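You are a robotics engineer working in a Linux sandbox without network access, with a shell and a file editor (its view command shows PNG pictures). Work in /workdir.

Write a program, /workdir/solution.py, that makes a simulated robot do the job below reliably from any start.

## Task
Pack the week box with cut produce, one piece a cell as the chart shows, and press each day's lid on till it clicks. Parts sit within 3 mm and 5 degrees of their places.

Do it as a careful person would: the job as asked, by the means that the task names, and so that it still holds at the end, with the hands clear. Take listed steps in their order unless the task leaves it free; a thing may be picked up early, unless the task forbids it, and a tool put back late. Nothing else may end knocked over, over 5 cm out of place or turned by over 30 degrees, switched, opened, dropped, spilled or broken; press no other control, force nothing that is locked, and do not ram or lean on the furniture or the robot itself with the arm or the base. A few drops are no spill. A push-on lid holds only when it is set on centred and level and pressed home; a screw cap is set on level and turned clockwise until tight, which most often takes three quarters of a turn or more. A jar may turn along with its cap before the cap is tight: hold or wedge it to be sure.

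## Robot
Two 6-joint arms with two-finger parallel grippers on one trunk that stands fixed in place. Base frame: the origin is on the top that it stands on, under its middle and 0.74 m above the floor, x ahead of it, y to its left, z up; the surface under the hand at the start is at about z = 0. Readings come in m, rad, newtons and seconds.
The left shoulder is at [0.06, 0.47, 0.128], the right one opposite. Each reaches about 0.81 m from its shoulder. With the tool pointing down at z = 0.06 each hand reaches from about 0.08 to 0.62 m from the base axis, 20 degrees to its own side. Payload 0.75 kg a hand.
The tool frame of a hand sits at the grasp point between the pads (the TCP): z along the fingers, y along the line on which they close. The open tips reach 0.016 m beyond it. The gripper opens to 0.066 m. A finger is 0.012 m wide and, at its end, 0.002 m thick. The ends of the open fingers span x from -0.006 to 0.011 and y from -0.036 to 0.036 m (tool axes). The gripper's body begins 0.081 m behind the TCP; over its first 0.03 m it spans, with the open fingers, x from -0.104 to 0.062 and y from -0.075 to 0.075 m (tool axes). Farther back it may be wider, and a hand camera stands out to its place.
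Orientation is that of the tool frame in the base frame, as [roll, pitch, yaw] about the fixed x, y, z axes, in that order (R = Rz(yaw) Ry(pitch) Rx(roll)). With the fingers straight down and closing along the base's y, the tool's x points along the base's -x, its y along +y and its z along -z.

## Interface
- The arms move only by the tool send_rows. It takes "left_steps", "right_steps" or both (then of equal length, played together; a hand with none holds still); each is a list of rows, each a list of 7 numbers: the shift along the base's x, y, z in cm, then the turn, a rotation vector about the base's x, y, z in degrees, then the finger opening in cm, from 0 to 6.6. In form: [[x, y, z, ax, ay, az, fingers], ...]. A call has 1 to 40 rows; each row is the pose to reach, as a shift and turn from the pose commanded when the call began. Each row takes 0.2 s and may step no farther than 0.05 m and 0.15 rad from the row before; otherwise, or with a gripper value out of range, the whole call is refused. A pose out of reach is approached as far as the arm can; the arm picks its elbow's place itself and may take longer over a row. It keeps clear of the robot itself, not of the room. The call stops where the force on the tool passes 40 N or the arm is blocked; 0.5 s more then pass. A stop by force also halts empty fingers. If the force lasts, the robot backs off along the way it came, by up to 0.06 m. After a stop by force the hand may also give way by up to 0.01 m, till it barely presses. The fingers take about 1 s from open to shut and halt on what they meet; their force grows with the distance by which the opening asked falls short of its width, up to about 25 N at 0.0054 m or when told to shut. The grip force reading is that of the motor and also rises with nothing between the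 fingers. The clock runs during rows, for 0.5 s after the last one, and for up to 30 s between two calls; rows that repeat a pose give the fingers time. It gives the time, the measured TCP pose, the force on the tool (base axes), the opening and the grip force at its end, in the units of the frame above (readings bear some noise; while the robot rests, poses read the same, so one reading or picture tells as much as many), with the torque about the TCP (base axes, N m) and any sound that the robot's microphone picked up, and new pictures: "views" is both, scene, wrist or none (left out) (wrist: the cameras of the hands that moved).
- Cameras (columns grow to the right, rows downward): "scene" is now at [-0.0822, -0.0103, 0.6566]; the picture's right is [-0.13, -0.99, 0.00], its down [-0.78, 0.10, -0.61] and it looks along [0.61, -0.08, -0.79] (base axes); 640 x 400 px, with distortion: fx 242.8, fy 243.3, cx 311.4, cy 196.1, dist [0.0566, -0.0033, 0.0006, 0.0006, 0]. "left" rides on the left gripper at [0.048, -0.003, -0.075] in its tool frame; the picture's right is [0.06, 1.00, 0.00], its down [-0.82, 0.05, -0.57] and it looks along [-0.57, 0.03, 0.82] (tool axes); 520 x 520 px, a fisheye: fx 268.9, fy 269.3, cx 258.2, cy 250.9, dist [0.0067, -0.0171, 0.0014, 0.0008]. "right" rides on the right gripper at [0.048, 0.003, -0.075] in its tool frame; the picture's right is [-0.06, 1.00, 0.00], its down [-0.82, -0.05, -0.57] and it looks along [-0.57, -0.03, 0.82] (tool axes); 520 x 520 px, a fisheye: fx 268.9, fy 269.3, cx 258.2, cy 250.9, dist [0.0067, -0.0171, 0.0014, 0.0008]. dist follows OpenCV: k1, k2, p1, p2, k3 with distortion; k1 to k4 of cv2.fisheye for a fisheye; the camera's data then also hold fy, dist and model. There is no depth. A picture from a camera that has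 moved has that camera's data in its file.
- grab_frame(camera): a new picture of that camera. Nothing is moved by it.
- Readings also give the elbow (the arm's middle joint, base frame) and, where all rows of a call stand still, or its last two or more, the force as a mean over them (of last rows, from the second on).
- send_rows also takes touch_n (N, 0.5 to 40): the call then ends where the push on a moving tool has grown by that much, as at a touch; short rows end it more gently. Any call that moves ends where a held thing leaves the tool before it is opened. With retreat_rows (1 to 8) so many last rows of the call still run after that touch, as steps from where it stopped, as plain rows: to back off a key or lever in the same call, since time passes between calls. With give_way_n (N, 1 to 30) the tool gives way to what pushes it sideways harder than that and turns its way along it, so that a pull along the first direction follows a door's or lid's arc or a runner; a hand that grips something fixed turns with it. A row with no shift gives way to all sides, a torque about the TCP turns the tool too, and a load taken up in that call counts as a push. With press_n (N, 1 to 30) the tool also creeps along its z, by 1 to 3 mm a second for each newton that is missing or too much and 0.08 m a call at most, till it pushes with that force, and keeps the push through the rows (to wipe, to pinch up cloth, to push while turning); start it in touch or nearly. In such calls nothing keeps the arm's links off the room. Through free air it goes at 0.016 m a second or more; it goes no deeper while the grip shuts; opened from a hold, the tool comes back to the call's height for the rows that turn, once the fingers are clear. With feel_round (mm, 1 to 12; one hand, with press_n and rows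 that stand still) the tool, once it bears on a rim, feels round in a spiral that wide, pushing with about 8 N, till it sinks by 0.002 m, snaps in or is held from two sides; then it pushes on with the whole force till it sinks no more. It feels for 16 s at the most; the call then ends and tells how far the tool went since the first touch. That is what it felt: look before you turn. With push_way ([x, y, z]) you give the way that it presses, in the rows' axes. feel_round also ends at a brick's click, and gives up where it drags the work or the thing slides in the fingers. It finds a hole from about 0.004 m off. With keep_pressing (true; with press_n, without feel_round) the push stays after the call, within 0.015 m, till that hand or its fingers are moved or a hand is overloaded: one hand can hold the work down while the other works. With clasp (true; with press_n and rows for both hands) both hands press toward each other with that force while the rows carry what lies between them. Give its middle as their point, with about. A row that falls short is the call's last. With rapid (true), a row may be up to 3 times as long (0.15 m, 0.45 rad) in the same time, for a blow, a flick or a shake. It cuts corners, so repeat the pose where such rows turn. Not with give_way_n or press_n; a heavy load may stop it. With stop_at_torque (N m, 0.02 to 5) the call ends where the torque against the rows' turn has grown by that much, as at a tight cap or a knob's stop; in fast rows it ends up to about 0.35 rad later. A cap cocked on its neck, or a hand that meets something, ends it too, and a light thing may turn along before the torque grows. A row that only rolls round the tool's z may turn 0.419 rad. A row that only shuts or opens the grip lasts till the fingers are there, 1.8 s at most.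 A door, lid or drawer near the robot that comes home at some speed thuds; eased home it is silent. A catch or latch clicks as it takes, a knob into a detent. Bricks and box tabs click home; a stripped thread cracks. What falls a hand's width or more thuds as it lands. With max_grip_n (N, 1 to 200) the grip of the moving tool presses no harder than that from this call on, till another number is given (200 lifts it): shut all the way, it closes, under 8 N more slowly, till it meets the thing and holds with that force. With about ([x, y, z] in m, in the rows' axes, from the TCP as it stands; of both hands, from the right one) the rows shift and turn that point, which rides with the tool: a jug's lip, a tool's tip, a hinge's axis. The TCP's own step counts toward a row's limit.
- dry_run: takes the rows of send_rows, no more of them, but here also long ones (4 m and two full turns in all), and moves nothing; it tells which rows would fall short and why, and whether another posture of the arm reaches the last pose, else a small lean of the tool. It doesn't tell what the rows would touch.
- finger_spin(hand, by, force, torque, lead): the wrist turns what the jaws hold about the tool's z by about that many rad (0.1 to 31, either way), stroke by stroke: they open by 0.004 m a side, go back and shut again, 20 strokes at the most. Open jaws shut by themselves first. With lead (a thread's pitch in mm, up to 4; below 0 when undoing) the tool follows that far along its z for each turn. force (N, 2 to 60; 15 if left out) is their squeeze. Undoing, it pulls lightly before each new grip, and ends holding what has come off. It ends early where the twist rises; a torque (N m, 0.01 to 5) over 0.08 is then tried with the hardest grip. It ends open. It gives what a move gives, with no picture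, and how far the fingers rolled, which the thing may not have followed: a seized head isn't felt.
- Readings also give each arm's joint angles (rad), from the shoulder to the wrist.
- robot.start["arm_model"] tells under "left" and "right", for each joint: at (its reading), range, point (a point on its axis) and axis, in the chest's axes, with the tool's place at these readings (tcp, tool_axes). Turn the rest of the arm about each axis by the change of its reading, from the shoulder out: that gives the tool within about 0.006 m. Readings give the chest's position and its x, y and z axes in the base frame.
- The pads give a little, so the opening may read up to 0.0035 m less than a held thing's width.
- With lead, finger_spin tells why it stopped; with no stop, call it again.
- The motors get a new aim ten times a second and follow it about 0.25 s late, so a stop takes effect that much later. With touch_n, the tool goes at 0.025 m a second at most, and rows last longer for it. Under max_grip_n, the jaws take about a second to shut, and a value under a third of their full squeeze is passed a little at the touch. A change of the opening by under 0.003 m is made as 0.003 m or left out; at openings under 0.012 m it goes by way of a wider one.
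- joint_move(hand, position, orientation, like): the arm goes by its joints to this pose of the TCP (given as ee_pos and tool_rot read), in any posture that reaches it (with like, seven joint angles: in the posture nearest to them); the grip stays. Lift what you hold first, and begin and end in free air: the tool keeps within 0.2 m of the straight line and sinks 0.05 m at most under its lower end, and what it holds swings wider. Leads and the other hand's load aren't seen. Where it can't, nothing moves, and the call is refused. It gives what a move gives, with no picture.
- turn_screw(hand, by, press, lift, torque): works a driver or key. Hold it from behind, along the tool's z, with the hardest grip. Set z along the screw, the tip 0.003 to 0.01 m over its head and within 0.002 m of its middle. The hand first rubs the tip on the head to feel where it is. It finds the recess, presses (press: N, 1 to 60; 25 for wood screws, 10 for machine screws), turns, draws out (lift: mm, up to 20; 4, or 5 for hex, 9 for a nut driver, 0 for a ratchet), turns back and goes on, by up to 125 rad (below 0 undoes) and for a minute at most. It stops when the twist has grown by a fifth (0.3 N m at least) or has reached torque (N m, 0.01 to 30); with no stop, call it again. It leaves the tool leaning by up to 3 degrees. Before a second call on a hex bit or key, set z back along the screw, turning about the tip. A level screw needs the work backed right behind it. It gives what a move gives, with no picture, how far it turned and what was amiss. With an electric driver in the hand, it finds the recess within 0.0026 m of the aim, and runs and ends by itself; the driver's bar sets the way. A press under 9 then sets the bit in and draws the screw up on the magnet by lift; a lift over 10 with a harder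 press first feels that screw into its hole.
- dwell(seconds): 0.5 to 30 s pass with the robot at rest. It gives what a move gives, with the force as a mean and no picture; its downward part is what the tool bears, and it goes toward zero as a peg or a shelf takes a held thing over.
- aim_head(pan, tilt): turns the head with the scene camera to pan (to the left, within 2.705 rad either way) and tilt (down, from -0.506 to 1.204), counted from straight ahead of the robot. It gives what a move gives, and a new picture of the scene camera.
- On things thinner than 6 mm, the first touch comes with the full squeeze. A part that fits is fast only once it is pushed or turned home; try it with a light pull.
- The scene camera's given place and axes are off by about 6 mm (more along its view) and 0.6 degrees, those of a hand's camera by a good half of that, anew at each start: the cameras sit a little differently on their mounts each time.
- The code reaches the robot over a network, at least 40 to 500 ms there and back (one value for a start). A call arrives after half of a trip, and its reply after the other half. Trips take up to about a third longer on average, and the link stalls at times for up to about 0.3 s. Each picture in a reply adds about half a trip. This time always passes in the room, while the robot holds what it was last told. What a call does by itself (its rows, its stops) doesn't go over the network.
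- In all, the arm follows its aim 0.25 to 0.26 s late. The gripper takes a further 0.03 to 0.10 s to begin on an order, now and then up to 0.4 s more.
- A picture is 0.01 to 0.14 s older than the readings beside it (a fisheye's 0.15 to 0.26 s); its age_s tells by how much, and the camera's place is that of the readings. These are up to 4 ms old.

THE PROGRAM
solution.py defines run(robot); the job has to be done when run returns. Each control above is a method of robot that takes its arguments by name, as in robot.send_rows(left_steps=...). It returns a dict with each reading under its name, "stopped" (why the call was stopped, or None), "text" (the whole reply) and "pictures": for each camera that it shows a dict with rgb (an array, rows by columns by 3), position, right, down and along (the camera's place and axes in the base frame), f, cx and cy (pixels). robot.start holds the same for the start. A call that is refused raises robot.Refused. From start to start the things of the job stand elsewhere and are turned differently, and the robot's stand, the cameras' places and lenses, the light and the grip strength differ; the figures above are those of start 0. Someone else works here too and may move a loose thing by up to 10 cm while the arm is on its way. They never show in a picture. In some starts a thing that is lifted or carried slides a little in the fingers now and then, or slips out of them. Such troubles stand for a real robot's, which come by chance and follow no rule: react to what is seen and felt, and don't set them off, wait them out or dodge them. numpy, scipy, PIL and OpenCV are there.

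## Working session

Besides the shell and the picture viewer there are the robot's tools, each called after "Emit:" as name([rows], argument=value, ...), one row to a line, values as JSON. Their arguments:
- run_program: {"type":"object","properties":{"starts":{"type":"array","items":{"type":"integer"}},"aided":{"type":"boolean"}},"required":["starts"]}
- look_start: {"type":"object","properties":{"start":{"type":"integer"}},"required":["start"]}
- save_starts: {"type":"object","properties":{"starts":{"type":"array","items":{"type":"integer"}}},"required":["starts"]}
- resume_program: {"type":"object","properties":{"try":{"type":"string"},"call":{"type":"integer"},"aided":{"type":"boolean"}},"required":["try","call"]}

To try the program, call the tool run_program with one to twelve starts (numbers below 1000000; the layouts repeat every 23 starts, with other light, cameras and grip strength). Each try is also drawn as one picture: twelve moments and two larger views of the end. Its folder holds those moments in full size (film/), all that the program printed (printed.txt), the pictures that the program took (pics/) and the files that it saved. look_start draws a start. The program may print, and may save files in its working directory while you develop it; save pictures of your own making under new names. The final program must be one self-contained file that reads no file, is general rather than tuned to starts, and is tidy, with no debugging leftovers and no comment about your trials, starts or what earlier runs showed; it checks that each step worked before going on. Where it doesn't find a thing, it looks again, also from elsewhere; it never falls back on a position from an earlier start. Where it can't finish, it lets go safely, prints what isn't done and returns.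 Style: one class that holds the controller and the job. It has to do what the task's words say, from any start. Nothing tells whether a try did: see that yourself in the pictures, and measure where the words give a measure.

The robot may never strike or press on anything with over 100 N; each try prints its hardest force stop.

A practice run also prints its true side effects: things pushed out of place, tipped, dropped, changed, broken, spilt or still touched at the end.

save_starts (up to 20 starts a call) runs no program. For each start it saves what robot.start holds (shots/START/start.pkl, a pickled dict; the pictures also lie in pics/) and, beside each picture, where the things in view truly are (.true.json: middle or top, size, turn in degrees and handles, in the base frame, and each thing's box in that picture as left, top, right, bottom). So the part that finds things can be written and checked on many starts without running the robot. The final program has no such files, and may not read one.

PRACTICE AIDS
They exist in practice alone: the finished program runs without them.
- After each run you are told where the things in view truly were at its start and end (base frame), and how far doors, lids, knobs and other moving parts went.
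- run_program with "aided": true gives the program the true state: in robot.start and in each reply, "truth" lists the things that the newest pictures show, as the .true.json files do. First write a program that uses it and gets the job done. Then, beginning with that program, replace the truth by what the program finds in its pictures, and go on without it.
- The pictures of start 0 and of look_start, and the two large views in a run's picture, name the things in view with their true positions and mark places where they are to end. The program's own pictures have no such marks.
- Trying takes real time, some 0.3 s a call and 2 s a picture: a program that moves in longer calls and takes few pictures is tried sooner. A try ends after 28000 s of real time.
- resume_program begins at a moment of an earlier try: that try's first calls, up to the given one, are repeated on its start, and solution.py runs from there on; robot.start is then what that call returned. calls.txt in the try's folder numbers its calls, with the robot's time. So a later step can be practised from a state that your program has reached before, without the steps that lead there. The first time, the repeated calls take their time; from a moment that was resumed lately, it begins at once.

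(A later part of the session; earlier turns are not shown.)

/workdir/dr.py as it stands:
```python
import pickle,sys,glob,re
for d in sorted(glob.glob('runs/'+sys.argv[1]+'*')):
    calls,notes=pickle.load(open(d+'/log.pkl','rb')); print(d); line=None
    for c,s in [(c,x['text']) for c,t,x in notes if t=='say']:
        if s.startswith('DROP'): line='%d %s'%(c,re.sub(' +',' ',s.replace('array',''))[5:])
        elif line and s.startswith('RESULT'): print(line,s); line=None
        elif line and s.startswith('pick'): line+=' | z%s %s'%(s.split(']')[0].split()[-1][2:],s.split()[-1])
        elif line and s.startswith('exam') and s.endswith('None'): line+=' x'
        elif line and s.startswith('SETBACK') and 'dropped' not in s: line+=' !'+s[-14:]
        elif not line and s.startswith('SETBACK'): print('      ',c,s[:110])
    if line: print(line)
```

```bash
cd /workdir && python3 dr.py 038
```

```text
runs/038_start1003
       99 SETBACK stopped in row 15 (left hand): the held thing left the tool
140 cell apple (1, 1) [-0.002 0.118] (([-0.008, 0.123, 0.05 ]), 16) | z058 c29.4 !ft the fingers | z058 c29.0 !e is 0 mm wide | z058 c32.1 !e is 0 mm wide | z058 c35.1 ! left the tool RESULT lost
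       232 SETBACK stopped in row 7 (left hand): the held thing left the tool
253 cell carrot (1, 2) [0.061 0.146] (([0.073, 0.127, 0.037]), 171) RESULT lost
       286 SETBACK stopped in row 6 (right hand): the held thing left the tool
309 lane cucumber (2, 0) [-0.155 0.123] (([-0.192, 0.129, 0.019]), 78) | z018 c9.6 RESULT ok 1
360 cell kale (2, 1) [-0.085 0.005] (([-0.051, -0.006, 0.056]), 110) | z062 c11.6 ! left the tool | z062 c14.5 ! left the tool | z062 c13.3 ! left the tool | z062 c14.4 ! left the tool RESULT lost
461 lane pineapple (2, 2) [-0.155 0.105] (([-0.177, 0.109, 0.021]), 0) x x x x x x RESULT lost
571 lane kale (3, 0) [-0.108 -0.056] (([-0.107, -0.056, 0.079]), 0) | z067 c0.0 RESULT ok 1
622 cell carrot (3, 1) [-0.084 -0.061] (([-0.074, -0.059, 0.062]), 89) | z065 c0.0 RESULT ok 1
683 cell apple (3, 2) [-0.036 -0.067] (([-0.056, -0.079, 0.038]), 61) | z058 c29.1 !e is 0 mm wide | z058 c32.1 !e is 0 mm wide | z058 c35.1 !e is 0 mm wide | z058 c32.8 !e is 0 mm wide RESULT lost
784 lane carrot (4, 0) [-0.155 0.016] (([-0.156, 0.02 , 0.015]), 0) x | z008 c1.0 RESULT ok 3
856 cell pineapple (4, 1) [-0.041 -0.132] (([-0.061, -0.142, 0.043]), 119) | z067 c5.5 !e is 0 mm wide | z062 c6.3 !e is 0 mm wide | z062 c9.2 ! left the tool | z071 c9.7 !e is 0 mm wide RESULT lost
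951 lane cucumber (4, 2) [-0.149 -0.087] (([-0.16 , -0.079, 0.02 ]), 0) | z019 c0.2
runs/038_start1004
95 lane pineapple (1, 0) [-0.155 0.132] (([-0.164, 0.119, 0.021]), 0) | z022 c9.5 RESULT ok 1
132 cell apple (1, 1) [-0.002 0.118] (([-0.005, 0.132, 0.051]), 16) | z058 c24.8 ! left the tool RESULT lost
172 cell carrot (1, 2) [0.061 0.12 ] (([0.075, 0.135, 0.041]), 37) RESULT lost
193 lane cucumber (2, 0) [-0.155 0.174] (([-0.158, 0.177, 0.02 ]), 0) | z019 c0.0 RESULT ok 1
243 cell kale (2, 1) [-0.041 0. ] (([-0.053, 0.01 , 0.058]), 73) | z062 c7.1 RESULT ok 1
293 cell pineapple (2, 2) [0.012 0. ] (([-0.011, 0.005, 0.054]), 21) | z062 c6.4 RESULT ok 1
342 lane kale (3, 0) [-0.108 -0.056] (([-0.103, -0.053, 0.079]), 0) | z067 c0.0 RESULT ok 1
392 lane carrot (3, 1) [-0.155 0.063] (([-0.151, 0.066, 0.015]), 12) | z008 c1.8 RESULT ok 1
446 cell apple (3, 2) [-0.085 -0.061] (([-0.049, -0.079, 0.034]), 46) RESULT lost
504 lane carrot (4, 0) [-0.155 -0.043] (([-0.15 , -0.042, 0.015]), 0) | z008 c1.1 RESULT ok 1
554 cell pineapple (4, 1) [-0.084 -0.127] (([-0.056, -0.124, 0.052]), 91) | z062 c6.2 ! is 25 mm wide | z057 c29.5 ! left the tool | z062 c17.0 !e is 0 mm wide | z062 c9.3 !ft the fingers RESULT lost
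646 lane cucumber (4, 2) [-0.155 0.044] (([-0.165, 0.039, 0.02 ]), 0) | z019 c0.2
runs/038_start1008
94 lane pineapple (1, 0) [-0.132 0.081] (([-0.141, 0.084, 0.017]), 82) | z018 c8.9 RESULT ok 1
       130 SETBACK stopped in row 3 (right hand): the held thing left the tool
153 lane apple (1, 1) [-0.155 0.143] (([-0.186, 0.166, 0.013]), 59) RESULT lost
205 cell carrot (1, 2) [0.061 0.146] (([0.053, 0.137, 0.051]), 23) | z059 c25.8 !t is 0 mm wide | z059 c28.8 !t is 0 mm wide | z059 c29.8 ! left the tool | z059 c32.9 !t is 0 mm wide RESULT lost
284 lane cucumber (2, 0) [-0.155 0.123] (([-0.168, 0.118, 0.02 ]), 0) | z019 c0.4 RESULT ok 1
333 cell kale (2, 1) [-0.061 0. ] (([-0.072, -0.004, 0.055]), 45) | z062 c11.4 RESULT ok 1
382 cell pineapple (2, 2) [-0.037 0. ] (([-0.07 , -0.007, 0.053]), 97) | z062 c6.0 RESULT ok 1
432 lane kale (3, 0) [-0.155 -0.046] (([-0.137, -0.073, 0.016]), 98) | z013 c7.3 RESULT ok 1
484 cell carrot (3, 1) [-0.061 -0.066] (([-0.046, -0.069, 0.038]), 47) | z059 c25.9 !t is 0 mm wide | z059 c28.9 !t is 0 mm wide | z059 c31.9 !t is 0 mm wide | z059 c32.7 !t is 0 mm wide RESULT lost
577 lane apple (3, 2) [-0.155 0.2 ] (([-0.161, 0.213, 0.014]), 0) | z c3.6 RESULT ok 1
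633 lane carrot (4, 0) [-0.155 0.122] (([-0.157, 0.123, 0.015]), 12) | z008 c8.8 RESULT ok 1
682 cell pineapple (4, 1) [-0.061 -0.132] (([-0.055, -0.128, 0.051]), 28) | z062 c6.1 RESULT ok 1
731 cell cucumber (4, 2) [ 0.012 -0.132] (([ 0.005, -0.14 , 0.065]), 44) | z066 c0.0
runs/038_start2
107 lane pineapple (1, 0) [-0.143 0.154] (([-0.151, 0.136, 0.021]), 0) | z022 c12.5 RESULT ok 1
150 cell apple (1, 1) [-0.001 0.145] (([-0.006, 0.124, 0.049]), 16) | z058 c29.2 ! is 13 mm wide x RESULT lost
210 cell carrot (1, 2) [0.061 0.146] (([0.072, 0.143, 0.051]), 92) | z012 c1.9 RESULT ok 1
262 lane cucumber (2, 0) [-0.138 0.179] (([-0.149, 0.186, 0.02 ]), 0) x x x x x x x x x x RESULT lost
399 cell kale (2, 1) [-0.085 0.005] (([-0.05 , -0.005, 0.023]), 119) RESULT lost
433 lane pineapple (2, 2) [-0.155 0.046] (([-0.153, 0.029, 0.021]), 0) | z022 c8.6 RESULT ok 1
481 lane kale (3, 0) [-0.143 0.172] (([-0.158, 0.117, 0.015]), 109) | z013 c1.3 RESULT ok 1
515 lane carrot (3, 1) [-0.149 0.113] (([-0.152, 0.099, 0.022]), 94) | z012 c0.3 | z025 c0.6 RESULT ok 2
581 lane apple (3, 2) [-0.149 0.145] (([-0.151, 0.091, 0.011]), 166) | z008 c11.8 !and fell short | z008 c9.9 !en in its cell !thing outside) x x | z014 c0.2 !fter the stop) RESULT lost
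666 lane carrot (4, 0) [-0.149 0.07 ] (([-0.134, 0.042, 0.018]), 162) | z008 c19.3 !fter the stop) | z008 c21.1 !fter the stop) | z008 c12.7 !und the carrot | z008 c27.1 !und the carrot RESULT lost
767 cell pineapple (4, 1) [-0.061 -0.132] (([-0.07 , -0.127, 0.021]), 0) x | z022 c8.7 !fter the stop) | z022 c8.7 !fter the stop) | z022 c8.7 !fter the stop) | z022 c8.7 !fter the stop) RESULT lost
829 lane cucumber (4, 2) [-0.143 0.173] (([-0.15 , 0.189, 0.02 ]), 0) x x x x x x x x RESULT lost
runs/038_start9
107 lane pineapple (1, 0) [-0.155 0.086] (([-0.148, 0.092, 0.021]), 0) | z022 c8.3 RESULT ok 1
142 cell apple (1, 1) [-0.085 0.071] (([-0.073, 0.063, 0.066]), 32) | z063 c8.5 RESULT ok 1
177 cell carrot (1, 2) [-0.037 0.066] (([-0.045, 0.062, 0.065]), 19) | z057 c5.5 RESULT ok 1
214 lane cucumber (2, 0) [-0.155 0.123] (([-0.155, 0.122, 0.02 ]), 0) | z019 c0.2 RESULT ok 1
261 lane kale (2, 1) [-0.155 0.123] (([-0.152, 0.119, 0.019]), 0) | z013 c9.6 RESULT ok 1
297 cell pineapple (2, 2) [-0.012 0. ] (([0.017, 0.007, 0.044]), 38) | z057 c26.5 ! left the tool | z057 c29.4 ! left the tool | z057 c30.5 ! is 14 mm wide | z057 c32.5 ! left the tool RESULT lost
392 lane kale (3, 0) [-0.131 -0.051] (([-0.153, -0.028, 0.015]), 109) | z013 c8.1 RESULT ok 1
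428 cell carrot (3, 1) [-0.061 -0.066] (([-0.064, -0.081, 0.045]), 41) | z066 c10.9 !t is 0 mm wide | z066 c13.9 !t is 0 mm wide | z066 c16.9 !t is 0 mm wide | z066 c18.7 !t is 0 mm wide RESULT lost
522 lane apple (3, 2) [-0.155 0.063] (([-0.134, 0.057, 0.014]), 116) x x x x !t where it was | z008 c13.1 RESULT ok 3
619 lane carrot (4, 0) [-0.155 -0.112] (([-0.152, -0.12 , 0.015]), 11) | z008 c0.1 RESULT ok 1
669 cell pineapple (4, 1) [-0.041 -0.132] (([-0.06 , -0.145, 0.043]), 120) | z062 c6.5 !e is 0 mm wide | z062 c6.1 !e is 0 mm wide | z062 c9.4 !e is 0 mm wide | z071 c11.8 !e is 0 mm wide RESULT lost
761 lane cucumber (4, 2) [-0.108 -0.122] (([-0.103, -0.13 , 0.08 ]), 0)
```

```bash
cd /workdir && cp solution_v5.py solution.py && ls && wc -l src/*.py && diff -r src src_v5 | head -300
```

```text
an.py
base_explore.py
bayes.npy
before_tidy.py
bm.sh
bm_band_0.pkl
bm_band_1.pkl
bm_bayes_0.pkl
bm_bayes_1.pkl
bm_new_0.pkl
bm_new_1.pkl
bm_old_0.pkl
bm_old_1.pkl
build.py
cam.py
ck.py
col0.pkl
col1.pkl
colX.npy
dbg.py
dr.py
ds.py
e1.py
e10.py
e11.py
e12.py
e13.py
e14.py
e2.py
e3.py
e4.py
e5.py
e6.py
e7.py
e8.py
e9.py
ed.py
fit0.py
head.pkl
icons.pkl
kin.py
lane.py
lg.py
light.pkl
lq.sh
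m_band.py
m_bayes.py
mont.py
p1.py
p2.py
p3.py
p4.py
pics
post.py
replay.py
res1.pkl
rp.py
runs
shots
sl.py
solution.py
solution_v5.py
src
src_v1
src_v2
src_v3
src_v4
src_v5
start0
startfits.pkl
t1.py
t10.py
t11.py
t12.py
t13.py
t14.py
t15.py
t16.py
t17.py
t18.py
t19.py
t2.py
t20.py
t21.py
t22.py
t23.py
t24.py
t24b.py
t25.py
t26.py
t26b.py
t27.py
t28.py
t29.py
t3.py
t30.py
t31.py
t32.py
t33.py
t34.py
t35.py
t4.py
t40.py
t41.py
t42.py
t43.py
t44.py
t45.py
t46.py
t47.py
t48.py
t49.py
t5.py
t50.py
t51.py
t52.py
t53.py
t54.py
t55.py
t56.py
t57.py
t58.py
t59.py
t6.py
t60.py
t61.py
t62.py
t63.py
t64.py
t65.py
t66.py
t67.py
t68.py
t69.py
t7.py
t70.py
t71.py
t72.py
t73.py
t8.py
t80.py
t81.py
t82.py
t83.py
t84.py
t85.py
t86.py
t87.py
t88.py
t89.py
t9.py
v
vf.py
   481 src/a_head.py
   172 src/b_pieces.py
   139 src/b_things.py
   313 src/c_robot.py
    48 src/d_box.py
   228 src/e_look.py
   137 src/f_plan.py
   156 src/g_pack.py
   224 src/h_lids.py
     4 src/z_run.py
  1902 total
diff -r src/a_head.py src_v5/a_head.py
29,31d28
< GRIPPER_BODY = (-0.107, 0.062, -0.075, 0.075)       # its least and most x and y, in the hand's frame
< POST, POST_ROOM = (-0.01, 0.0), 0.035               # the post that bears the head, and the room that it is given
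< ELBOW_EDGE = -0.545                                 # how far to the right an elbow may swing
97d93
< LANE_X, LANE_Y = -0.155, 0.2        # in the box's frame: where pieces pass before it and beside it
diff -r src/b_pieces.py src_v5/b_pieces.py
150c150
<     for place in (place for place in places if in_view(view, place + [0, 0, 0.02])[0]):
---
>     for place in places[in_view(view, places + [0, 0, 0.02])]:
diff -r src/b_things.py src_v5/b_things.py
132c132
<     return np.vstack(fingers + [plane_points(GRIPPER_BODY, 0.0185, -0.093).reshape(-1, 3)])
---
>     return np.vstack(fingers + [plane_points((-0.107, 0.062, -0.075, 0.075), 0.0185, -0.093).reshape(-1, 3)])
diff -r src/c_robot.py src_v5/c_robot.py
79,80d78
<         if inside(apply(inverse(goal), [*POST, goal[2, 3] + 0.12]), GRIPPER_BODY, POST_ROOM):
<             return None
89,91c87
<         swung, leant = (turn(axis * angle) for axis, angle in zip(arm.axes[:2], angles - arm.zero))
<         elbow = arm.points[1] + swung @ leant @ (arm.points[2] - arm.points[1])
<         return angles if elbow[1] > ELBOW_EDGE else None
---
>         return angles
216,220d211
< 
<     def clear_of_robot(self, hand, goal):
<         """This pose, brought as far ahead and upright as the post and the arm's own base call for."""
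<         ahead = [goal] + waypoints(goal, hand_pose(goal[:3, 3] + [0.07, 0, 0], yaw_of(goal) + np.pi), 0.006, 0.1)
<         return next((each for each in ahead if self.posture(hand, each) is not None), self.within_reach(hand, goal))
diff -r src/f_plan.py src_v5/f_plan.py
27,29d26
<         for cell in self.packed:        # the fingers may reach a little way into a cell that a piece has fallen into
<             if any(piece is without and distance(piece.frame, self.cell_frame(cell)) < CELL_HALF for piece in self.pieces):
<                 raise_to(firm, corners(self.cell_frame(cell), (0, 0, 0, 0), CELL_HALF - 0.002), BOX_TOP - 0.016)
diff -r src/g_pack.py src_v5/g_pack.py
47,61d46
<     def way_to(self, cell, grasp, above):
<         """The poses that lead to this one above a cell, over the fewest other cells: what falls in is hard to get out."""
<         (day, row), hand, z = cell, grasp.hand, above[2, 3]
<         y = min(apply(inverse(self.box), self.where(hand)[:3, 3])[1], LANE_Y)
<         if abs(y - day_y(day)) < DAY_PITCH / 2:
<             return [above]
<         if y > BOX_OUTLINE[3] and (day == 0 or hand == "left" and day <= row):
<             corners = [pose(above[:3, :3], apply(self.box, [(row - 1) * ROW_PITCH, y, z]))]
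<         else:
<             entry, *on = apply(self.box, [(LANE_X, y, z), (LANE_X, day_y(day) + 0.02, z), (-ROW_PITCH, day_y(day), z)])
<             corners = [hand_pose(entry, self.bearing(hand, entry)[0], grasp.tilt)]
<             corners += [pose(above[:3, :3], place) for place in on[:row + 1]]
<         way = [each for ends in zip(corners, corners[1:] + [above]) for each in waypoints(*ends, 0.028, 0.08)]
<         return [self.clear_of_robot(hand, each) for each in corners[:1] + way[:-1]] + [above]
< 
63c48
<         """Carries the piece to its cell and lets it down into it."""
---
>         """Carries the piece along its row, over the cells that are full, and lets it down into its own."""
65c50,53
<         self.travel(hand, *self.way_to(cell, grasp, at_height(self.cell_frame(cell) @ inner, height)), height=height)
---
>         way = [at_height(self.cell_frame(cell) @ inner, height)]
>         if apply(inverse(self.box), self.where(hand)[:3, 3])[1] > BOX_OUTLINE[3] and cell[0] > 0:
>             way.insert(0, self.within_reach(hand, at_height(self.cell_frame((0, cell[1])) @ inner, height)))
>         self.travel(hand, *way, height=height)
diff -r src/h_lids.py src_v5/h_lids.py
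182c182
<             except (Setback, ValueError, cv2.error) as setback:     # a fit can break down on a picture that shows too little
---
>             except Setback as setback:
199,211c199,202
<     def is_ready(self, day):
<         """Whether a day's cells are packed. While a piece is missing, not so where one couldn't be got out of them."""
<         has_stray = self.packed != self.chart.keys() and any(
<             inside(apply(inverse(self.seat(day)), goal[:3, 3]), LID_OUTLINE) for goal in self.failed)
<         return all((day, row) in self.packed for row in range(len(ROWS))) and not has_stray
< 
<     def close_days(self):
<         for day in filter(self.is_ready, range(len(DAYS))):
<             self.persist(8, self.close, day)
< 
<     def clear_hands(self):
<         for hand in HANDS:
<             self.persist(3, self.park, hand)
---
>     def close_full_days(self):
>         for day in range(len(DAYS)):
>             if all((day, row) in self.packed for row in range(len(ROWS))):
>                 self.persist(8, self.close, day)
216c207
<         for stage in (self.pack, self.close_days, self.clear_hands):
---
>         for stage in (self.pack, self.close_full_days):
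220a212,217
>         try:
>             self.free_hands()
>             for hand in HANDS:
>                 self.park(hand)
>         except Setback as setback:
>             print(f"The hands aren't parked: {setback}.")
```

```bash
cd /workdir && cat src/a_head.py
```

```text
"""Packs the week box as its chart shows and presses each day's lid on.

The arms' readings are some millimetres and degrees off, so the program calibrates both arms and
hand cameras against the box, and goes on doing so with each picture. Every thing is looked at from
nearby just before it is taken. Neither arm spans both the whole tray and the whole box: where no
one hand can do a transfer, the piece is set down on a free spot of the tray for the other hand.

Units are m and rad. A pose is a 4 x 4 matrix in the base frame. A hand's pose is that of the point
between its fingertips, with the tool's axes.
"""
from contextlib import suppress
from itertools import product
from types import SimpleNamespace

import cv2
import numpy as np
from scipy.linalg import block_diag
from scipy.spatial.transform import Rotation

rad = np.radians

# The robot.
HANDS = ("left", "right")
JOINTS = [0, 1, 3, 4, 5, 6]                         # the six of the seven readings that move
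FINGERTIP = np.array([0.003, 0.0, 0.016])           # in the tool frame
FULL_OPENING = 0.066
KNUCKLES = np.array([(0, 0.034, -0.08), (0, -0.034, -0.08)])        # in the hand's frame
BASE_RADIUS, BASE_HEIGHT = 0.148, 0.17              # the room round an arm's base that they keep out of
GRIPPER_BODY = (-0.107, 0.062, -0.075, 0.075)       # its least and most x and y, in the hand's frame
POST, POST_ROOM = (-0.01, 0.0), 0.035               # the post that bears the head, and the room that it is given
ELBOW_EDGE = -0.545                                 # how far to the right an elbow may swing
SERVO_BIAS = rad([0, -0.72, -0.6, 0, 0, 0])                 # command less reading, before learning
SERVO_SLACK = rad([0.1, 0.65, 0.45, 0.15, 0.15, 0.15])      # half the band in which a joint sticks
SHOULDER_SAG = rad(-3.4)                            # per m of reach

# The calibration: standard deviations at first, their growth from picture to picture, and a picture's own.
ARM_DOUBT = np.r_[rad([2, 1.5, 1.5, 4, 3, 3]), rad([0.35] * 3), 0.003, 0.003, 0.005]
ARM_DRIFT = np.r_[rad([0.02, 0.03, 0.03, 0.04, 0.05, 0.04]), np.zeros(6)]
BOX_DOUBT, BOX_DRIFT = np.array([0.02, 0.02, 0.06]), np.array([0.0002, 0.0002, 0.001])
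PICTURE_DOUBT = np.r_[rad([0.1] * 3), [0.0004] * 3]
CALIBRATION_POSES = {   # x, y, z in the box's frame, heading and tilt in degrees
    "right": [(0, 0, 0.22, 0, 10), (0, 0.03, 0.14, -60, 0), (0, -0.08, 0.12, 0, 0), (0.03, 0, 0.15, 50, -5),
              (0, 0.02, 0.20, 90, 15), (-0.04, 0.11, 0.11, 90, 10)],
    "left": [(0, 0.15, 0.20, -90, 25), (0, 0.16, 0.12, -90, 10), (-0.04, 0.15, 0.15, -30, 5),
             (-0.04, 0.14, 0.13, -130, 10), (0, 0.22, 0.11, -90, 25)]}

# The box. Its frame lies under the middle of the cells, x to the back and y towards Monday.
# Here and below, bounds are the least and the most x, then the least and the most y.
DAYS = ("Monday", "Tuesday", "Wednesday", "Thursday", "Friday")
DAY_HUES = (0, 28, 125, 212, 278)                   # degrees: labels, lids and chart columns
ROWS = ("front", "middle", "back")
DAY_PITCH, ROW_PITCH, CELL_HALF = 0.066, 0.061, 0.029
BOX_OUTLINE = (-0.1167, 0.0947, -0.1658, 0.1658)
BOX_CELLS = (-0.092, 0.092, -0.162, 0.162)
BOX_LABEL = (-0.1142, -0.0967, -0.0251, 0.0251)
BOX_TOP, DIVIDER_TOP, CELL_FLOOR = 0.060, 0.053, 0.003

# A lid. Its frame lies under the middle of its plug, x along it.
LID_OUTLINE = (-0.0944, 0.0944, -0.0323, 0.0323)
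LID_WINDOW = (0.0357, 0.066, -0.0212, 0.0212)
LID_PLUG, LID_PLATE = 0.0054, 0.0074
HANDLE_LENGTH, HANDLE_WIDTH = 0.055, 0.012

# The tray. Its frame lies under its middle, x along it.
TRAY_OUTLINE, TRAY_FLAT = (-0.176, 0.176, -0.127, 0.127), (-0.156, 0.156, -0.107, 0.107)
TRAY_FLOOR, TRAY_RIM = 0.004, 0.02

# The chart. Its frame lies at the middle of the card's foot, x up the card and y towards Monday.
CHART_LEAN = rad(28)
CHART_COLUMNS = 0.126 - 0.0715 * np.arange(len(DAYS))
CHART_HEADING = (0.019, 0.051, -0.034, 0.034)
CHART_ROWS = np.array([0.0865, 0.158, 0.230])

# The produce's colours, from shade to glare. For each of these levels of green: the least and the most by
# which red exceeds green, the same for green over blue (in hundredths of a log), and how usual that level is.
GREEN_LEVELS = (40, 110, 200, 238)
PRODUCE_COLOURS = {
    "apple": ((32, 72, 0, 50, 0.9), (26, 62, 8, 50, 1), (0, 28, 0, 42, 0.9), (-3, 6, -14, 28, 0.55)),
    "carrot": ((33, 66, 18, 92, 0.9), (34, 60, 32, 96, 1), (6, 30, 16, 60, 1), (-2, 8, -8, 40, 0.35)),
    "cucumber": ((-18, -3, 20, 43, 0.3), (-17, -3, 20, 43, 0.9), (-10, -1, 8, 35, 1), (-5, 2, -14, 26, 0.85)),
    "kale": ((-55, -8, 5, 85, 1), (-50, -6, 2, 80, 1), (-40, -6, 2, 70, 0.6), (-30, -6, 2, 50, 0)),
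    "pineapple": ((9, 32, 44, 112, 0.6), (8, 31, 42, 115, 1), (0, 17, 35, 108, 1), (-2, 6, 2, 85, 0.8)),
    "apple flesh": ((8, 22, 38, 57, 0.9), (8, 20, 38, 56, 1), (5, 15, 30, 48, 1), (-2, 5, -10, 28, 0.55)),
    "carrot end": ((33, 66, 18, 92, 0.9), (30, 60, 32, 96, 1), (4, 30, 15, 60, 1), (-2, 8, -10, 45, 0.7))}
COLOURS = list(PRODUCE_COLOURS)
KINDS = COLOURS[:5]
DIRECTIONS, BORDER = 12, 120        # of the feature maps

# Planning and handling.
TABLE, TERRAIN_STEP = (0.0, 0.8, -0.7, 0.6), 0.002
RELAY_COST, AWKWARD, HOPELESS = 6, 12, 40       # costs of plans
TILTS = rad([0, 6, 12, 18, 24, -10, -20])
PARKING = {"left": (0.24, 0.38, 0.23), "right": (0.24, -0.42, 0.23)}
TRAVEL_HEIGHT = 0.10                # of empty fingertips
LOOK_HEIGHT = 0.08                  # of the fingertips, above what a piece lies on
CARRY_HEIGHT = BOX_TOP + 0.018      # of a carried piece's underside
LANE_X, LANE_Y = -0.155, 0.2        # in the box's frame: where pieces pass before it and beside it
LID_CARRY = 0.097                   # the height of a carried lid's underside
LID_OPENING = 0.03
LID_NUDGES = ((0, 0), (0, 0), (0.002, 0), (-0.002, 0), (0, 0.002), (0, -0.002))
PRODUCE_GRIP, LID_GRIP, LID_PUSH = 15, 25, 30       # newtons
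TOUCHES = (15, 18, 18, 18, 18)      # newtons; the tray is thin


class Setback(Exception):
    """A step went wrong, and may be tried again."""


class GiveUp(Exception):
    """The job can't go on."""


# ---------------------------------------------------------------- geometry

def pose(rotation=np.eye(3), position=(0, 0, 0)):
    result = np.eye(4)
    result[:3, :3], result[:3, 3] = rotation, position
    return result


def turn(vector):
    return cv2.Rodrigues(np.array(vector, float))[0]


def twist(six):
    """The pose with this rotation vector and shift."""
    return pose(turn(six[:3]), six[3:6])


def flat(x, y, yaw, z=0.0):
    return pose(turn([0, 0, yaw]), [x, y, z])


def shifted(frame, x=0.0, y=0.0, z=0.0):
    return pose(frame[:3, :3], frame[:3, 3] + [x, y, z])


def apply(frame, points):
    return np.asarray(points) @ frame[:3, :3].T + frame[:3, 3]


def inverse(frame):
    return pose(frame[:3, :3].T, -frame[:3, :3].T @ frame[:3, 3])


def difference(a, b):
    """The turn and shift, in base axes, that take pose b to pose a."""
    return np.r_[Rotation.from_matrix(a[:3, :3] @ b[:3, :3].T).as_rotvec(), a[:3, 3] - b[:3, 3]]


def distance(a, b):
    """How far apart two poses are, seen from above."""
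    return np.linalg.norm(a[:2, 3] - b[:2, 3])


def waypoints(start, goal, step, angle):
    """The poses on the straight way from start to goal, no more than this shift and turn apart."""
    way = difference(goal, start)
    count = int(max(np.linalg.norm(way[3:]) / step, np.linalg.norm(way[:3]) / angle)) + 1
    return [pose(turn(part[:3]) @ start[:3, :3], start[:3, 3] + part[3:])
            for part in np.arange(1, count + 1)[:, None] / count * way]


def yaw_of(frame):
    return np.arctan2(frame[1, 0], frame[0, 0])


def wrap(angle, period=2 * np.pi):
    return (angle + period / 2) % period - period / 2


def orthonormal(columns):
    u, _, vt = np.linalg.svd(np.array(columns, float).T)
    return u @ vt


def updated(state, doubt, own, values, covariance):
    """A state and its covariance, given the new values and covariance of a part of it."""
    prior = doubt[np.ix_(own, own)]
    gain = doubt[:, own] @ np.linalg.inv(prior)
    return state + gain @ (values - state[own]), doubt - gain @ (prior - covariance) @ gain.T


def hand_pose(position, heading, tilt=0.0):
    """Fingers down, closing across the heading, their tips leaning towards it by tilt."""
    return pose(turn([0, 0, heading]) @ turn([0, -tilt, 0]) @ np.diag([-1.0, 1.0, -1.0]), position)


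def drawn_back(frame, z):
    """A hand's pose drawn back along its fingers to this height."""
    return frame @ pose(position=[0, 0, (z - frame[2, 3]) / frame[2, 2]])


def at_height(frame, z):
    return shifted(frame, z=z - frame[2, 3])


def forward(arm, angles):
    """The hand's pose at these joint angles, and its Jacobian."""
    frame, axes, points = np.eye(4), [], []
    for axis, point, angle in zip(arm.axes, arm.points, angles - arm.zero):
        axes.append(frame[:3, :3] @ axis)
        points.append(apply(frame, point))
        rotation = turn(axis * angle)
        frame = frame @ pose(rotation, point - rotation @ point)
    frame = frame @ arm.home
    return frame, np.hstack([axes, np.cross(axes, frame[:3, 3] - np.array(points))]).T


def backward(arm, goal, seed):
    """The joint angles near seed that give this pose, or None."""
    angles = np.array(seed, float)
    for _ in range(40):
        frame, jacobian = forward(arm, angles)
        error = difference(goal, frame)
        if np.abs(error).max() < 1e-5:
            return angles
        step = np.linalg.solve(jacobian.T @ jacobian + 1e-6 * np.eye(6), jacobian.T @ error)
        angles += step / max(1.0, np.abs(step).max() / 0.4)
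    return None


# ---------------------------------------------------------------- pictures

def make_view(picture, frame=None):
    """A picture with its lens, its camera's pose and a mask of the pixels that show the room."""
    if frame is None:
        frame = pose(orthonormal([picture[k] for k in ("right", "down", "along")]), picture["position"])
    view = SimpleNamespace(
        rgb=np.ascontiguousarray(picture["rgb"]), frame=frame, dist=np.array(picture["dist"]),
        focal=np.array([picture["f"], picture["fy"]]), centre=np.array([picture["cx"], picture["cy"]]),
        fisheye=picture["model"] == "fisheye")
    view.log = cv2.GaussianBlur(np.log(view.rgb.astype(np.float32) + 40), (0, 0), 0.7)
    view.chroma = 1.5 * (view.log - view.log.mean(2, keepdims=True))
    view.mask = np.zeros(view.rgb.shape[:2], np.float32)
    view.mask[3:-3, 3:-3] = 1
    if view.fisheye:
        rows, columns = np.indices(view.mask.shape)
        view.mask *= np.hypot(columns - view.centre[0], rows - view.centre[1]) < view.focal[0]
    view.lens_mask = view.mask.copy()
    return view


def lens(view, points):
    """The pixels of points given in the camera's frame."""
    k = view.dist
    if view.fisheye:
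        radius = np.hypot(points[..., 0], points[..., 1]) + 1e-12
        angle = np.minimum(np.arctan2(radius, points[..., 2]), 1.6)
        a2 = angle * angle
        bent = angle * (1 + a2 * (k[0] + a2 * (k[1] + a2 * (k[2] + a2 * k[3]))))
        return points[..., :2] * (bent / radius)[..., None] * view.focal + view.centre
    x, y = (np.clip(points[..., i] / np.maximum(points[..., 2], 1e-3), -2, 2) for i in (0, 1))
    r2 = x * x + y * y
    gain = 1 + r2 * (k[0] + r2 * (k[1] + r2 * k[4]))
    bent = np.stack([x * gain + 2 * k[2] * x * y + k[3] * (r2 + 2 * x * x),
                     y * gain + k[2] * (r2 + 2 * y * y) + 2 * k[3] * x * y], -1)
    return bent * view.focal + view.centre


def project(view, points):
    return lens(view, apply(inverse(view.frame), points))


def sample(image, pixels):
    """The image's values at an array of pixels; zero outside it."""
    grid = pixels.astype(np.float32).reshape(len(pixels), -1, 2)
    return cv2.remap(image, grid, None, cv2.INTER_LINEAR).reshape(pixels.shape[:-1] + image.shape[2:])


def plane_points(bounds, step, z=0.0):
    x, y = np.meshgrid(np.arange(bounds[0], bounds[1] + step / 2, step),
                       np.arange(bounds[2], bounds[3] + step / 2, step), indexing="ij")
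    return np.stack([x, y, np.full_like(x, z)], -1)


def hide(view, points):
    """Masks what lies behind the hull of these points, given in the camera's frame."""
    hull = cv2.convexHull(np.int32(lens(view, points).reshape(-1, 2)))
    cv2.fillConvexPoly(view.mask, hull, 0)
    cv2.polylines(view.mask, [hull], True, 0, 5)


def ramp(values, low, high):
    return np.clip((values - low) / (high - low), 0, 1)


def in_view(view, points):
    return sample(view.mask, project(view, np.reshape(points, (-1, 3)))) > 0.99


def hue_and_saturation(rgb):
    hsv = cv2.cvtColor(np.float32(rgb).reshape(len(rgb), -1, 3) / 255, cv2.COLOR_RGB2HSV).reshape(rgb.shape)
    return hsv[..., 0], hsv[..., 1]


def day_colours(rgb):
    """How much each pixel looks like each day's colour, from 0 to 1."""
    hue, saturation = hue_and_saturation(rgb)
    glare = ramp(np.float32(rgb[..., 1]), 128, 255) * ramp(np.float32(rgb[..., 0]), 235, 255)
    hue = hue - 22 * glare      # strong light turns red to yellow
    return [np.exp(-0.5 * (wrap(hue - own, 360) / width) ** 2) * np.clip((saturation - 0.1) / 0.3, 0, 1)
            for own, width in zip(DAY_HUES, (12, 12, 25, 20, 25))]


def scan(view, images, templates, bounds, step, frames, reach):
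    """Slides templates, drawn over bounds, along the xy plane of each frame by up to reach.

    Gives the best score and the pose at which it was met."""
    area = np.array(bounds) + np.array([-1, 1, -1, 1]) * np.ceil(np.repeat(reach, 2) / step) * step
    points, best = plane_points(area, step), (-np.inf, None)
    images = [np.float32(image * view.mask) for image in images]
    for frame in frames:
        pixels = project(view, apply(frame, points))
        scores = sum(cv2.matchTemplate(sample(image, pixels), np.float32(template), cv2.TM_CCORR)
                     for image, template in zip(images, templates))
        if scores.max() > best[0]:
            i, j = np.unravel_index(scores.argmax(), scores.shape)
            best = scores.max(), frame @ flat(area[0] - bounds[0] + i * step, area[2] - bounds[2] + j * step, 0)
    return best


def inside(points, bounds, margin=0.0):
    return ((points[..., 0] > bounds[0] - margin) & (points[..., 0] < bounds[1] + margin)
            & (points[..., 1] > bounds[2] - margin) & (points[..., 1] < bounds[3] + margin))


def balanced(plus, minus):
    """A template that gives the mean over one region less that over another."""
    return plus / plus.sum() - minus / minus.sum()


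# ---------------------------------------------------------------- edge models
# An edge model is an array [point, (place, direction along the edge, towards its darker side), xyz].

def edge(start, end, darker, step=0.004):
    start, end = np.array(start, float), np.array(end, float)
    length = np.linalg.norm(end - start)
    return np.array([[place, (end - start) / length, darker]
                     for place in np.linspace(start, end, max(2, int(length / step) + 1))])


def rectangle(bounds, z, outward, corner, y=0.0, step=0.004):
    x0, x1, y0, y1 = np.array(bounds) + [0, 0, y, y]
    return np.concatenate([
        edge((x0, y0 + corner, z), (x0, y1 - corner, z), (-outward, 0, 0), step),
        edge((x1, y0 + corner, z), (x1, y1 - corner, z), (outward, 0, 0), step),
        edge((x0 + corner, y0, z), (x1 - corner, y0, z), (0, -outward, 0), step),
        edge((x0 + corner, y1, z), (x1 - corner, y1, z), (0, outward, 0), step)])


def day_y(day):
    return (2 - day) * DAY_PITCH


def box_edges(closed):
    outline = rectangle(BOX_OUTLINE, BOX_TOP, 1, 0.006)
    for day in closed:
        outline = outline[~inside(outline[:, 0] - [0, day_y(day), 0], LID_OUTLINE, 0.004)]
    parts = [outline] + [rectangle(BOX_LABEL, BOX_TOP, -1, 0.002, day_y(day), 0.003) for day in range(len(DAYS))]
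    for y in (day_y(day) for day in range(len(DAYS)) if day not in closed):
        parts.append(rectangle((-0.09, 0.09, -CELL_HALF, CELL_HALF), BOX_TOP, -1, 0.005, y))
        for middle in (-ROW_PITCH / 2, ROW_PITCH / 2):
            for side in (-1, 1):
                x = middle + side * 0.00155
                parts.append(edge((x, y - 0.02, DIVIDER_TOP), (x, y + 0.02, DIVIDER_TOP), (side, 0, 0)))
    return np.concatenate(parts)


def lid_edges(y=0.0, z=0.0):
    window = rectangle(LID_WINDOW, LID_PLATE + z, 1, 0.004, y, 0.003)
    return np.concatenate([rectangle(LID_OUTLINE, LID_PLATE + z, -1, 0.006, y), window, window * [-1, 1, 1]])


def finger_lines(opening, side, z):
    """A finger's two outlines in the hand's camera, at z behind its tip, in the hand's frame."""
    z = np.asarray(z, float)
    return (np.stack([-0.0041 - 0.367 * z, side * (opening / 2 - 0.0001 + 0.103 * z), -z], -1),
            np.stack([0.0057 + 0.198 * z, side * (opening / 2 + 0.002 + 0.44 * z), -z], -1))


def finger_edges(opening):
    parts = []
    for side in (-1, 1):
        far, near = finger_lines(opening, side, [0.004, 0.041, 0.056])
        tip = side * opening / 2
        parts += [edge(far[0], far[2], (1, 0, 0), 0.0025), edge(near[0], near[1], (-1, 0, 0), 0.0025),
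                  edge((-0.0025, tip, 0.0002), (0.0035, tip, 0.0002), (0, 0, -1), 0.0008)]
    return np.concatenate(parts)


def seek_edges(view, image, mask, model, frame, span):
    """Seeks a model's edges across their expected places; frame is the model's pose in the camera.

    In a grey image an edge must darken the model's way, in a colour image it may be any change.
    Gives, per point, the offset in pixels, the edge's strength, whether it is in view, and how the
    offset changes with a twist of the model in its own frame."""
    places = model[:, 0]
    pixels = lens(view, apply(frame, places))
    slopes = np.stack([lens(view, apply(frame, places + 1e-5 * axis)) - pixels for axis in np.eye(3)], -1) / 1e-5
    along, darker = (np.einsum("nij,nj->ni", slopes, model[:, k]) for k in (1, 2))
    across = np.stack([along[:, 1], -along[:, 0]], 1) / (np.linalg.norm(along, axis=1, keepdims=True) + 1e-9)
    across *= np.where((across * darker).sum(1) < 0, -1, 1)[:, None]
    steps = np.arange(-np.ceil(2.5 * span) - 1, np.ceil(2.5 * span) + 1.1, 0.5)
    line = pixels[:, None] + steps[None, :, None] * across[:, None]
    profile = sample(image, line)
    change = profile[:, :-2] - profile[:, 2:]
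    if change.ndim == 3:
        change = np.sqrt((change ** 2).mean(2))
    steps, shown = steps[2:-2], sample(mask, line)[:, 2:-2] > 0.99
    before, here, after = change[:, :-2], change[:, 1:-1], change[:, 2:]
    peak = (here >= before) & (here > after) & shown
    best = np.argmax(peak * np.minimum(here, 0.2) * np.exp(-0.5 * (steps / span) ** 2), axis=1)
    a, b, c, found = (array[np.arange(len(best)), best] for array in (before, here, after, peak))
    offsets = steps[best] + 0.5 * np.clip(0.5 * (a - c) / np.minimum(a - 2 * b + c, -1e-6), -1, 1)
    visible = shown[:, len(steps) // 2]
    gradient = np.einsum("ni,nij->nj", across, slopes)
    return (offsets, found * visible * np.clip((b - 0.015) / 0.06, 0, 1), visible,
            np.hstack([np.cross(places, gradient), gradient]))


def align(view, parts, place, mean, covariance, spans, guess=None):
    """Fits parameters, with this prior, so that the parts' edges lie on those of the picture.

    parts are (image, mask, edge model); place(parameters) gives their poses in the camera. Bright
    things bloom, so each part's edges may also lie off by a common amount. Gives the parameters,
    their covariance, and for each part how many points lie on an edge and how many are in view."""
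    count, blooms = len(mean), np.eye(len(parts))
    values = np.r_[mean if guess is None else guess, np.zeros(len(parts))]
    mean, prior = np.r_[mean, np.zeros(len(parts))], block_diag(np.linalg.inv(covariance), blooms / 0.5 ** 2)
    for span in spans:
        frames = place(values[:count])
        nudged = [place(values[:count] + 1e-6 * unit) for unit in np.eye(count)]
        found = []
        for k, (part, frame) in enumerate(zip(parts, frames)):
            offsets, strength, visible, slopes = seek_edges(view, *part, frame, span)
            changes = np.array([inverse(frame) @ other[k] for other in nudged])
            chain = changes[:, [2, 0, 1, 0, 1, 2], [1, 2, 0, 3, 3, 3]].T / 1e-6
            owner = np.full(len(offsets), k)
            jacobian = np.hstack([slopes @ chain, blooms[owner]])
            found.append((offsets - values[count + k], strength, visible, jacobian, owner))
        offsets, strength, visible, jacobian, owner = map(np.concatenate, zip(*found))
        step = np.zeros(len(values))
        for softness in (0.9, 0.8, 0.7, 0.6, 0.5, 0.5):
            weights = strength / (1 + ((offsets - jacobian @ step) / (span * softness)) ** 2) ** 2
            weights = weights / max(1.0, span / 2) ** 2
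            information = jacobian.T @ (jacobian * weights[:, None]) + prior
            step = np.linalg.solve(information, jacobian.T @ (weights * offsets) - prior @ (values - mean))
        values += step
    on_edge = strength * (np.abs(offsets - jacobian @ step) < 1.2)
    support = [(on_edge[owner == k].sum(), visible[owner == k].sum()) for k in range(len(parts))]
    return values[:count], np.linalg.inv(information)[:count, :count], support


def agreement(view, part, frame):
    """How well a part at this pose in the camera explains the picture's edges."""
    offsets, strength, visible, _ = seek_edges(view, *part, frame, 2)
    return (strength * (np.abs(offsets) < 2)).sum() - 0.3 * visible.sum()


def scan_for_box(view, around, reach, yaws, closed=()):
    """The box's rough pose, by its white top, darker cells and coloured labels."""
    step = 0.003
    bounds = np.array(BOX_OUTLINE) + [-0.009, 0.009, -0.009, 0.009]
    points = plane_points(bounds, step)
    columns = [inside(points - [0, day_y(day), 0], (-0.09, 0.09, -CELL_HALF, CELL_HALF)) for day in range(len(DAYS))]
    labels = [inside(points - [0, day_y(day), 0], BOX_LABEL) for day in range(len(DAYS))]
    for day in closed:
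        on_lid = points - [0, day_y(day), 0]
        labels[day] |= inside(on_lid, LID_OUTLINE) & ~inside(np.abs(on_lid), LID_WINDOW)
    top = inside(points, BOX_OUTLINE) & ~np.any(columns + labels, axis=0)
    beside = (cv2.dilate(np.uint8(top), np.ones((5, 5))) > 0) & ~top
    white = view.log.min(2)
    contrast = np.clip((white - cv2.GaussianBlur(white, (0, 0), 8)) / 0.15, -1, 1)
    templates = [balanced(top, beside)]
    for day, label in enumerate(labels):
        templates.append(0.5 * balanced(label, ~label) if day in closed else 0.15 * balanced(label, top))
    frames = [around @ flat(0, 0, yaw, BOX_TOP) for yaw in yaws]
    score, frame = scan(view, [contrast] + day_colours(view.rgb), templates, bounds, step, frames, reach)
    return score, shifted(frame, z=-BOX_TOP)
```

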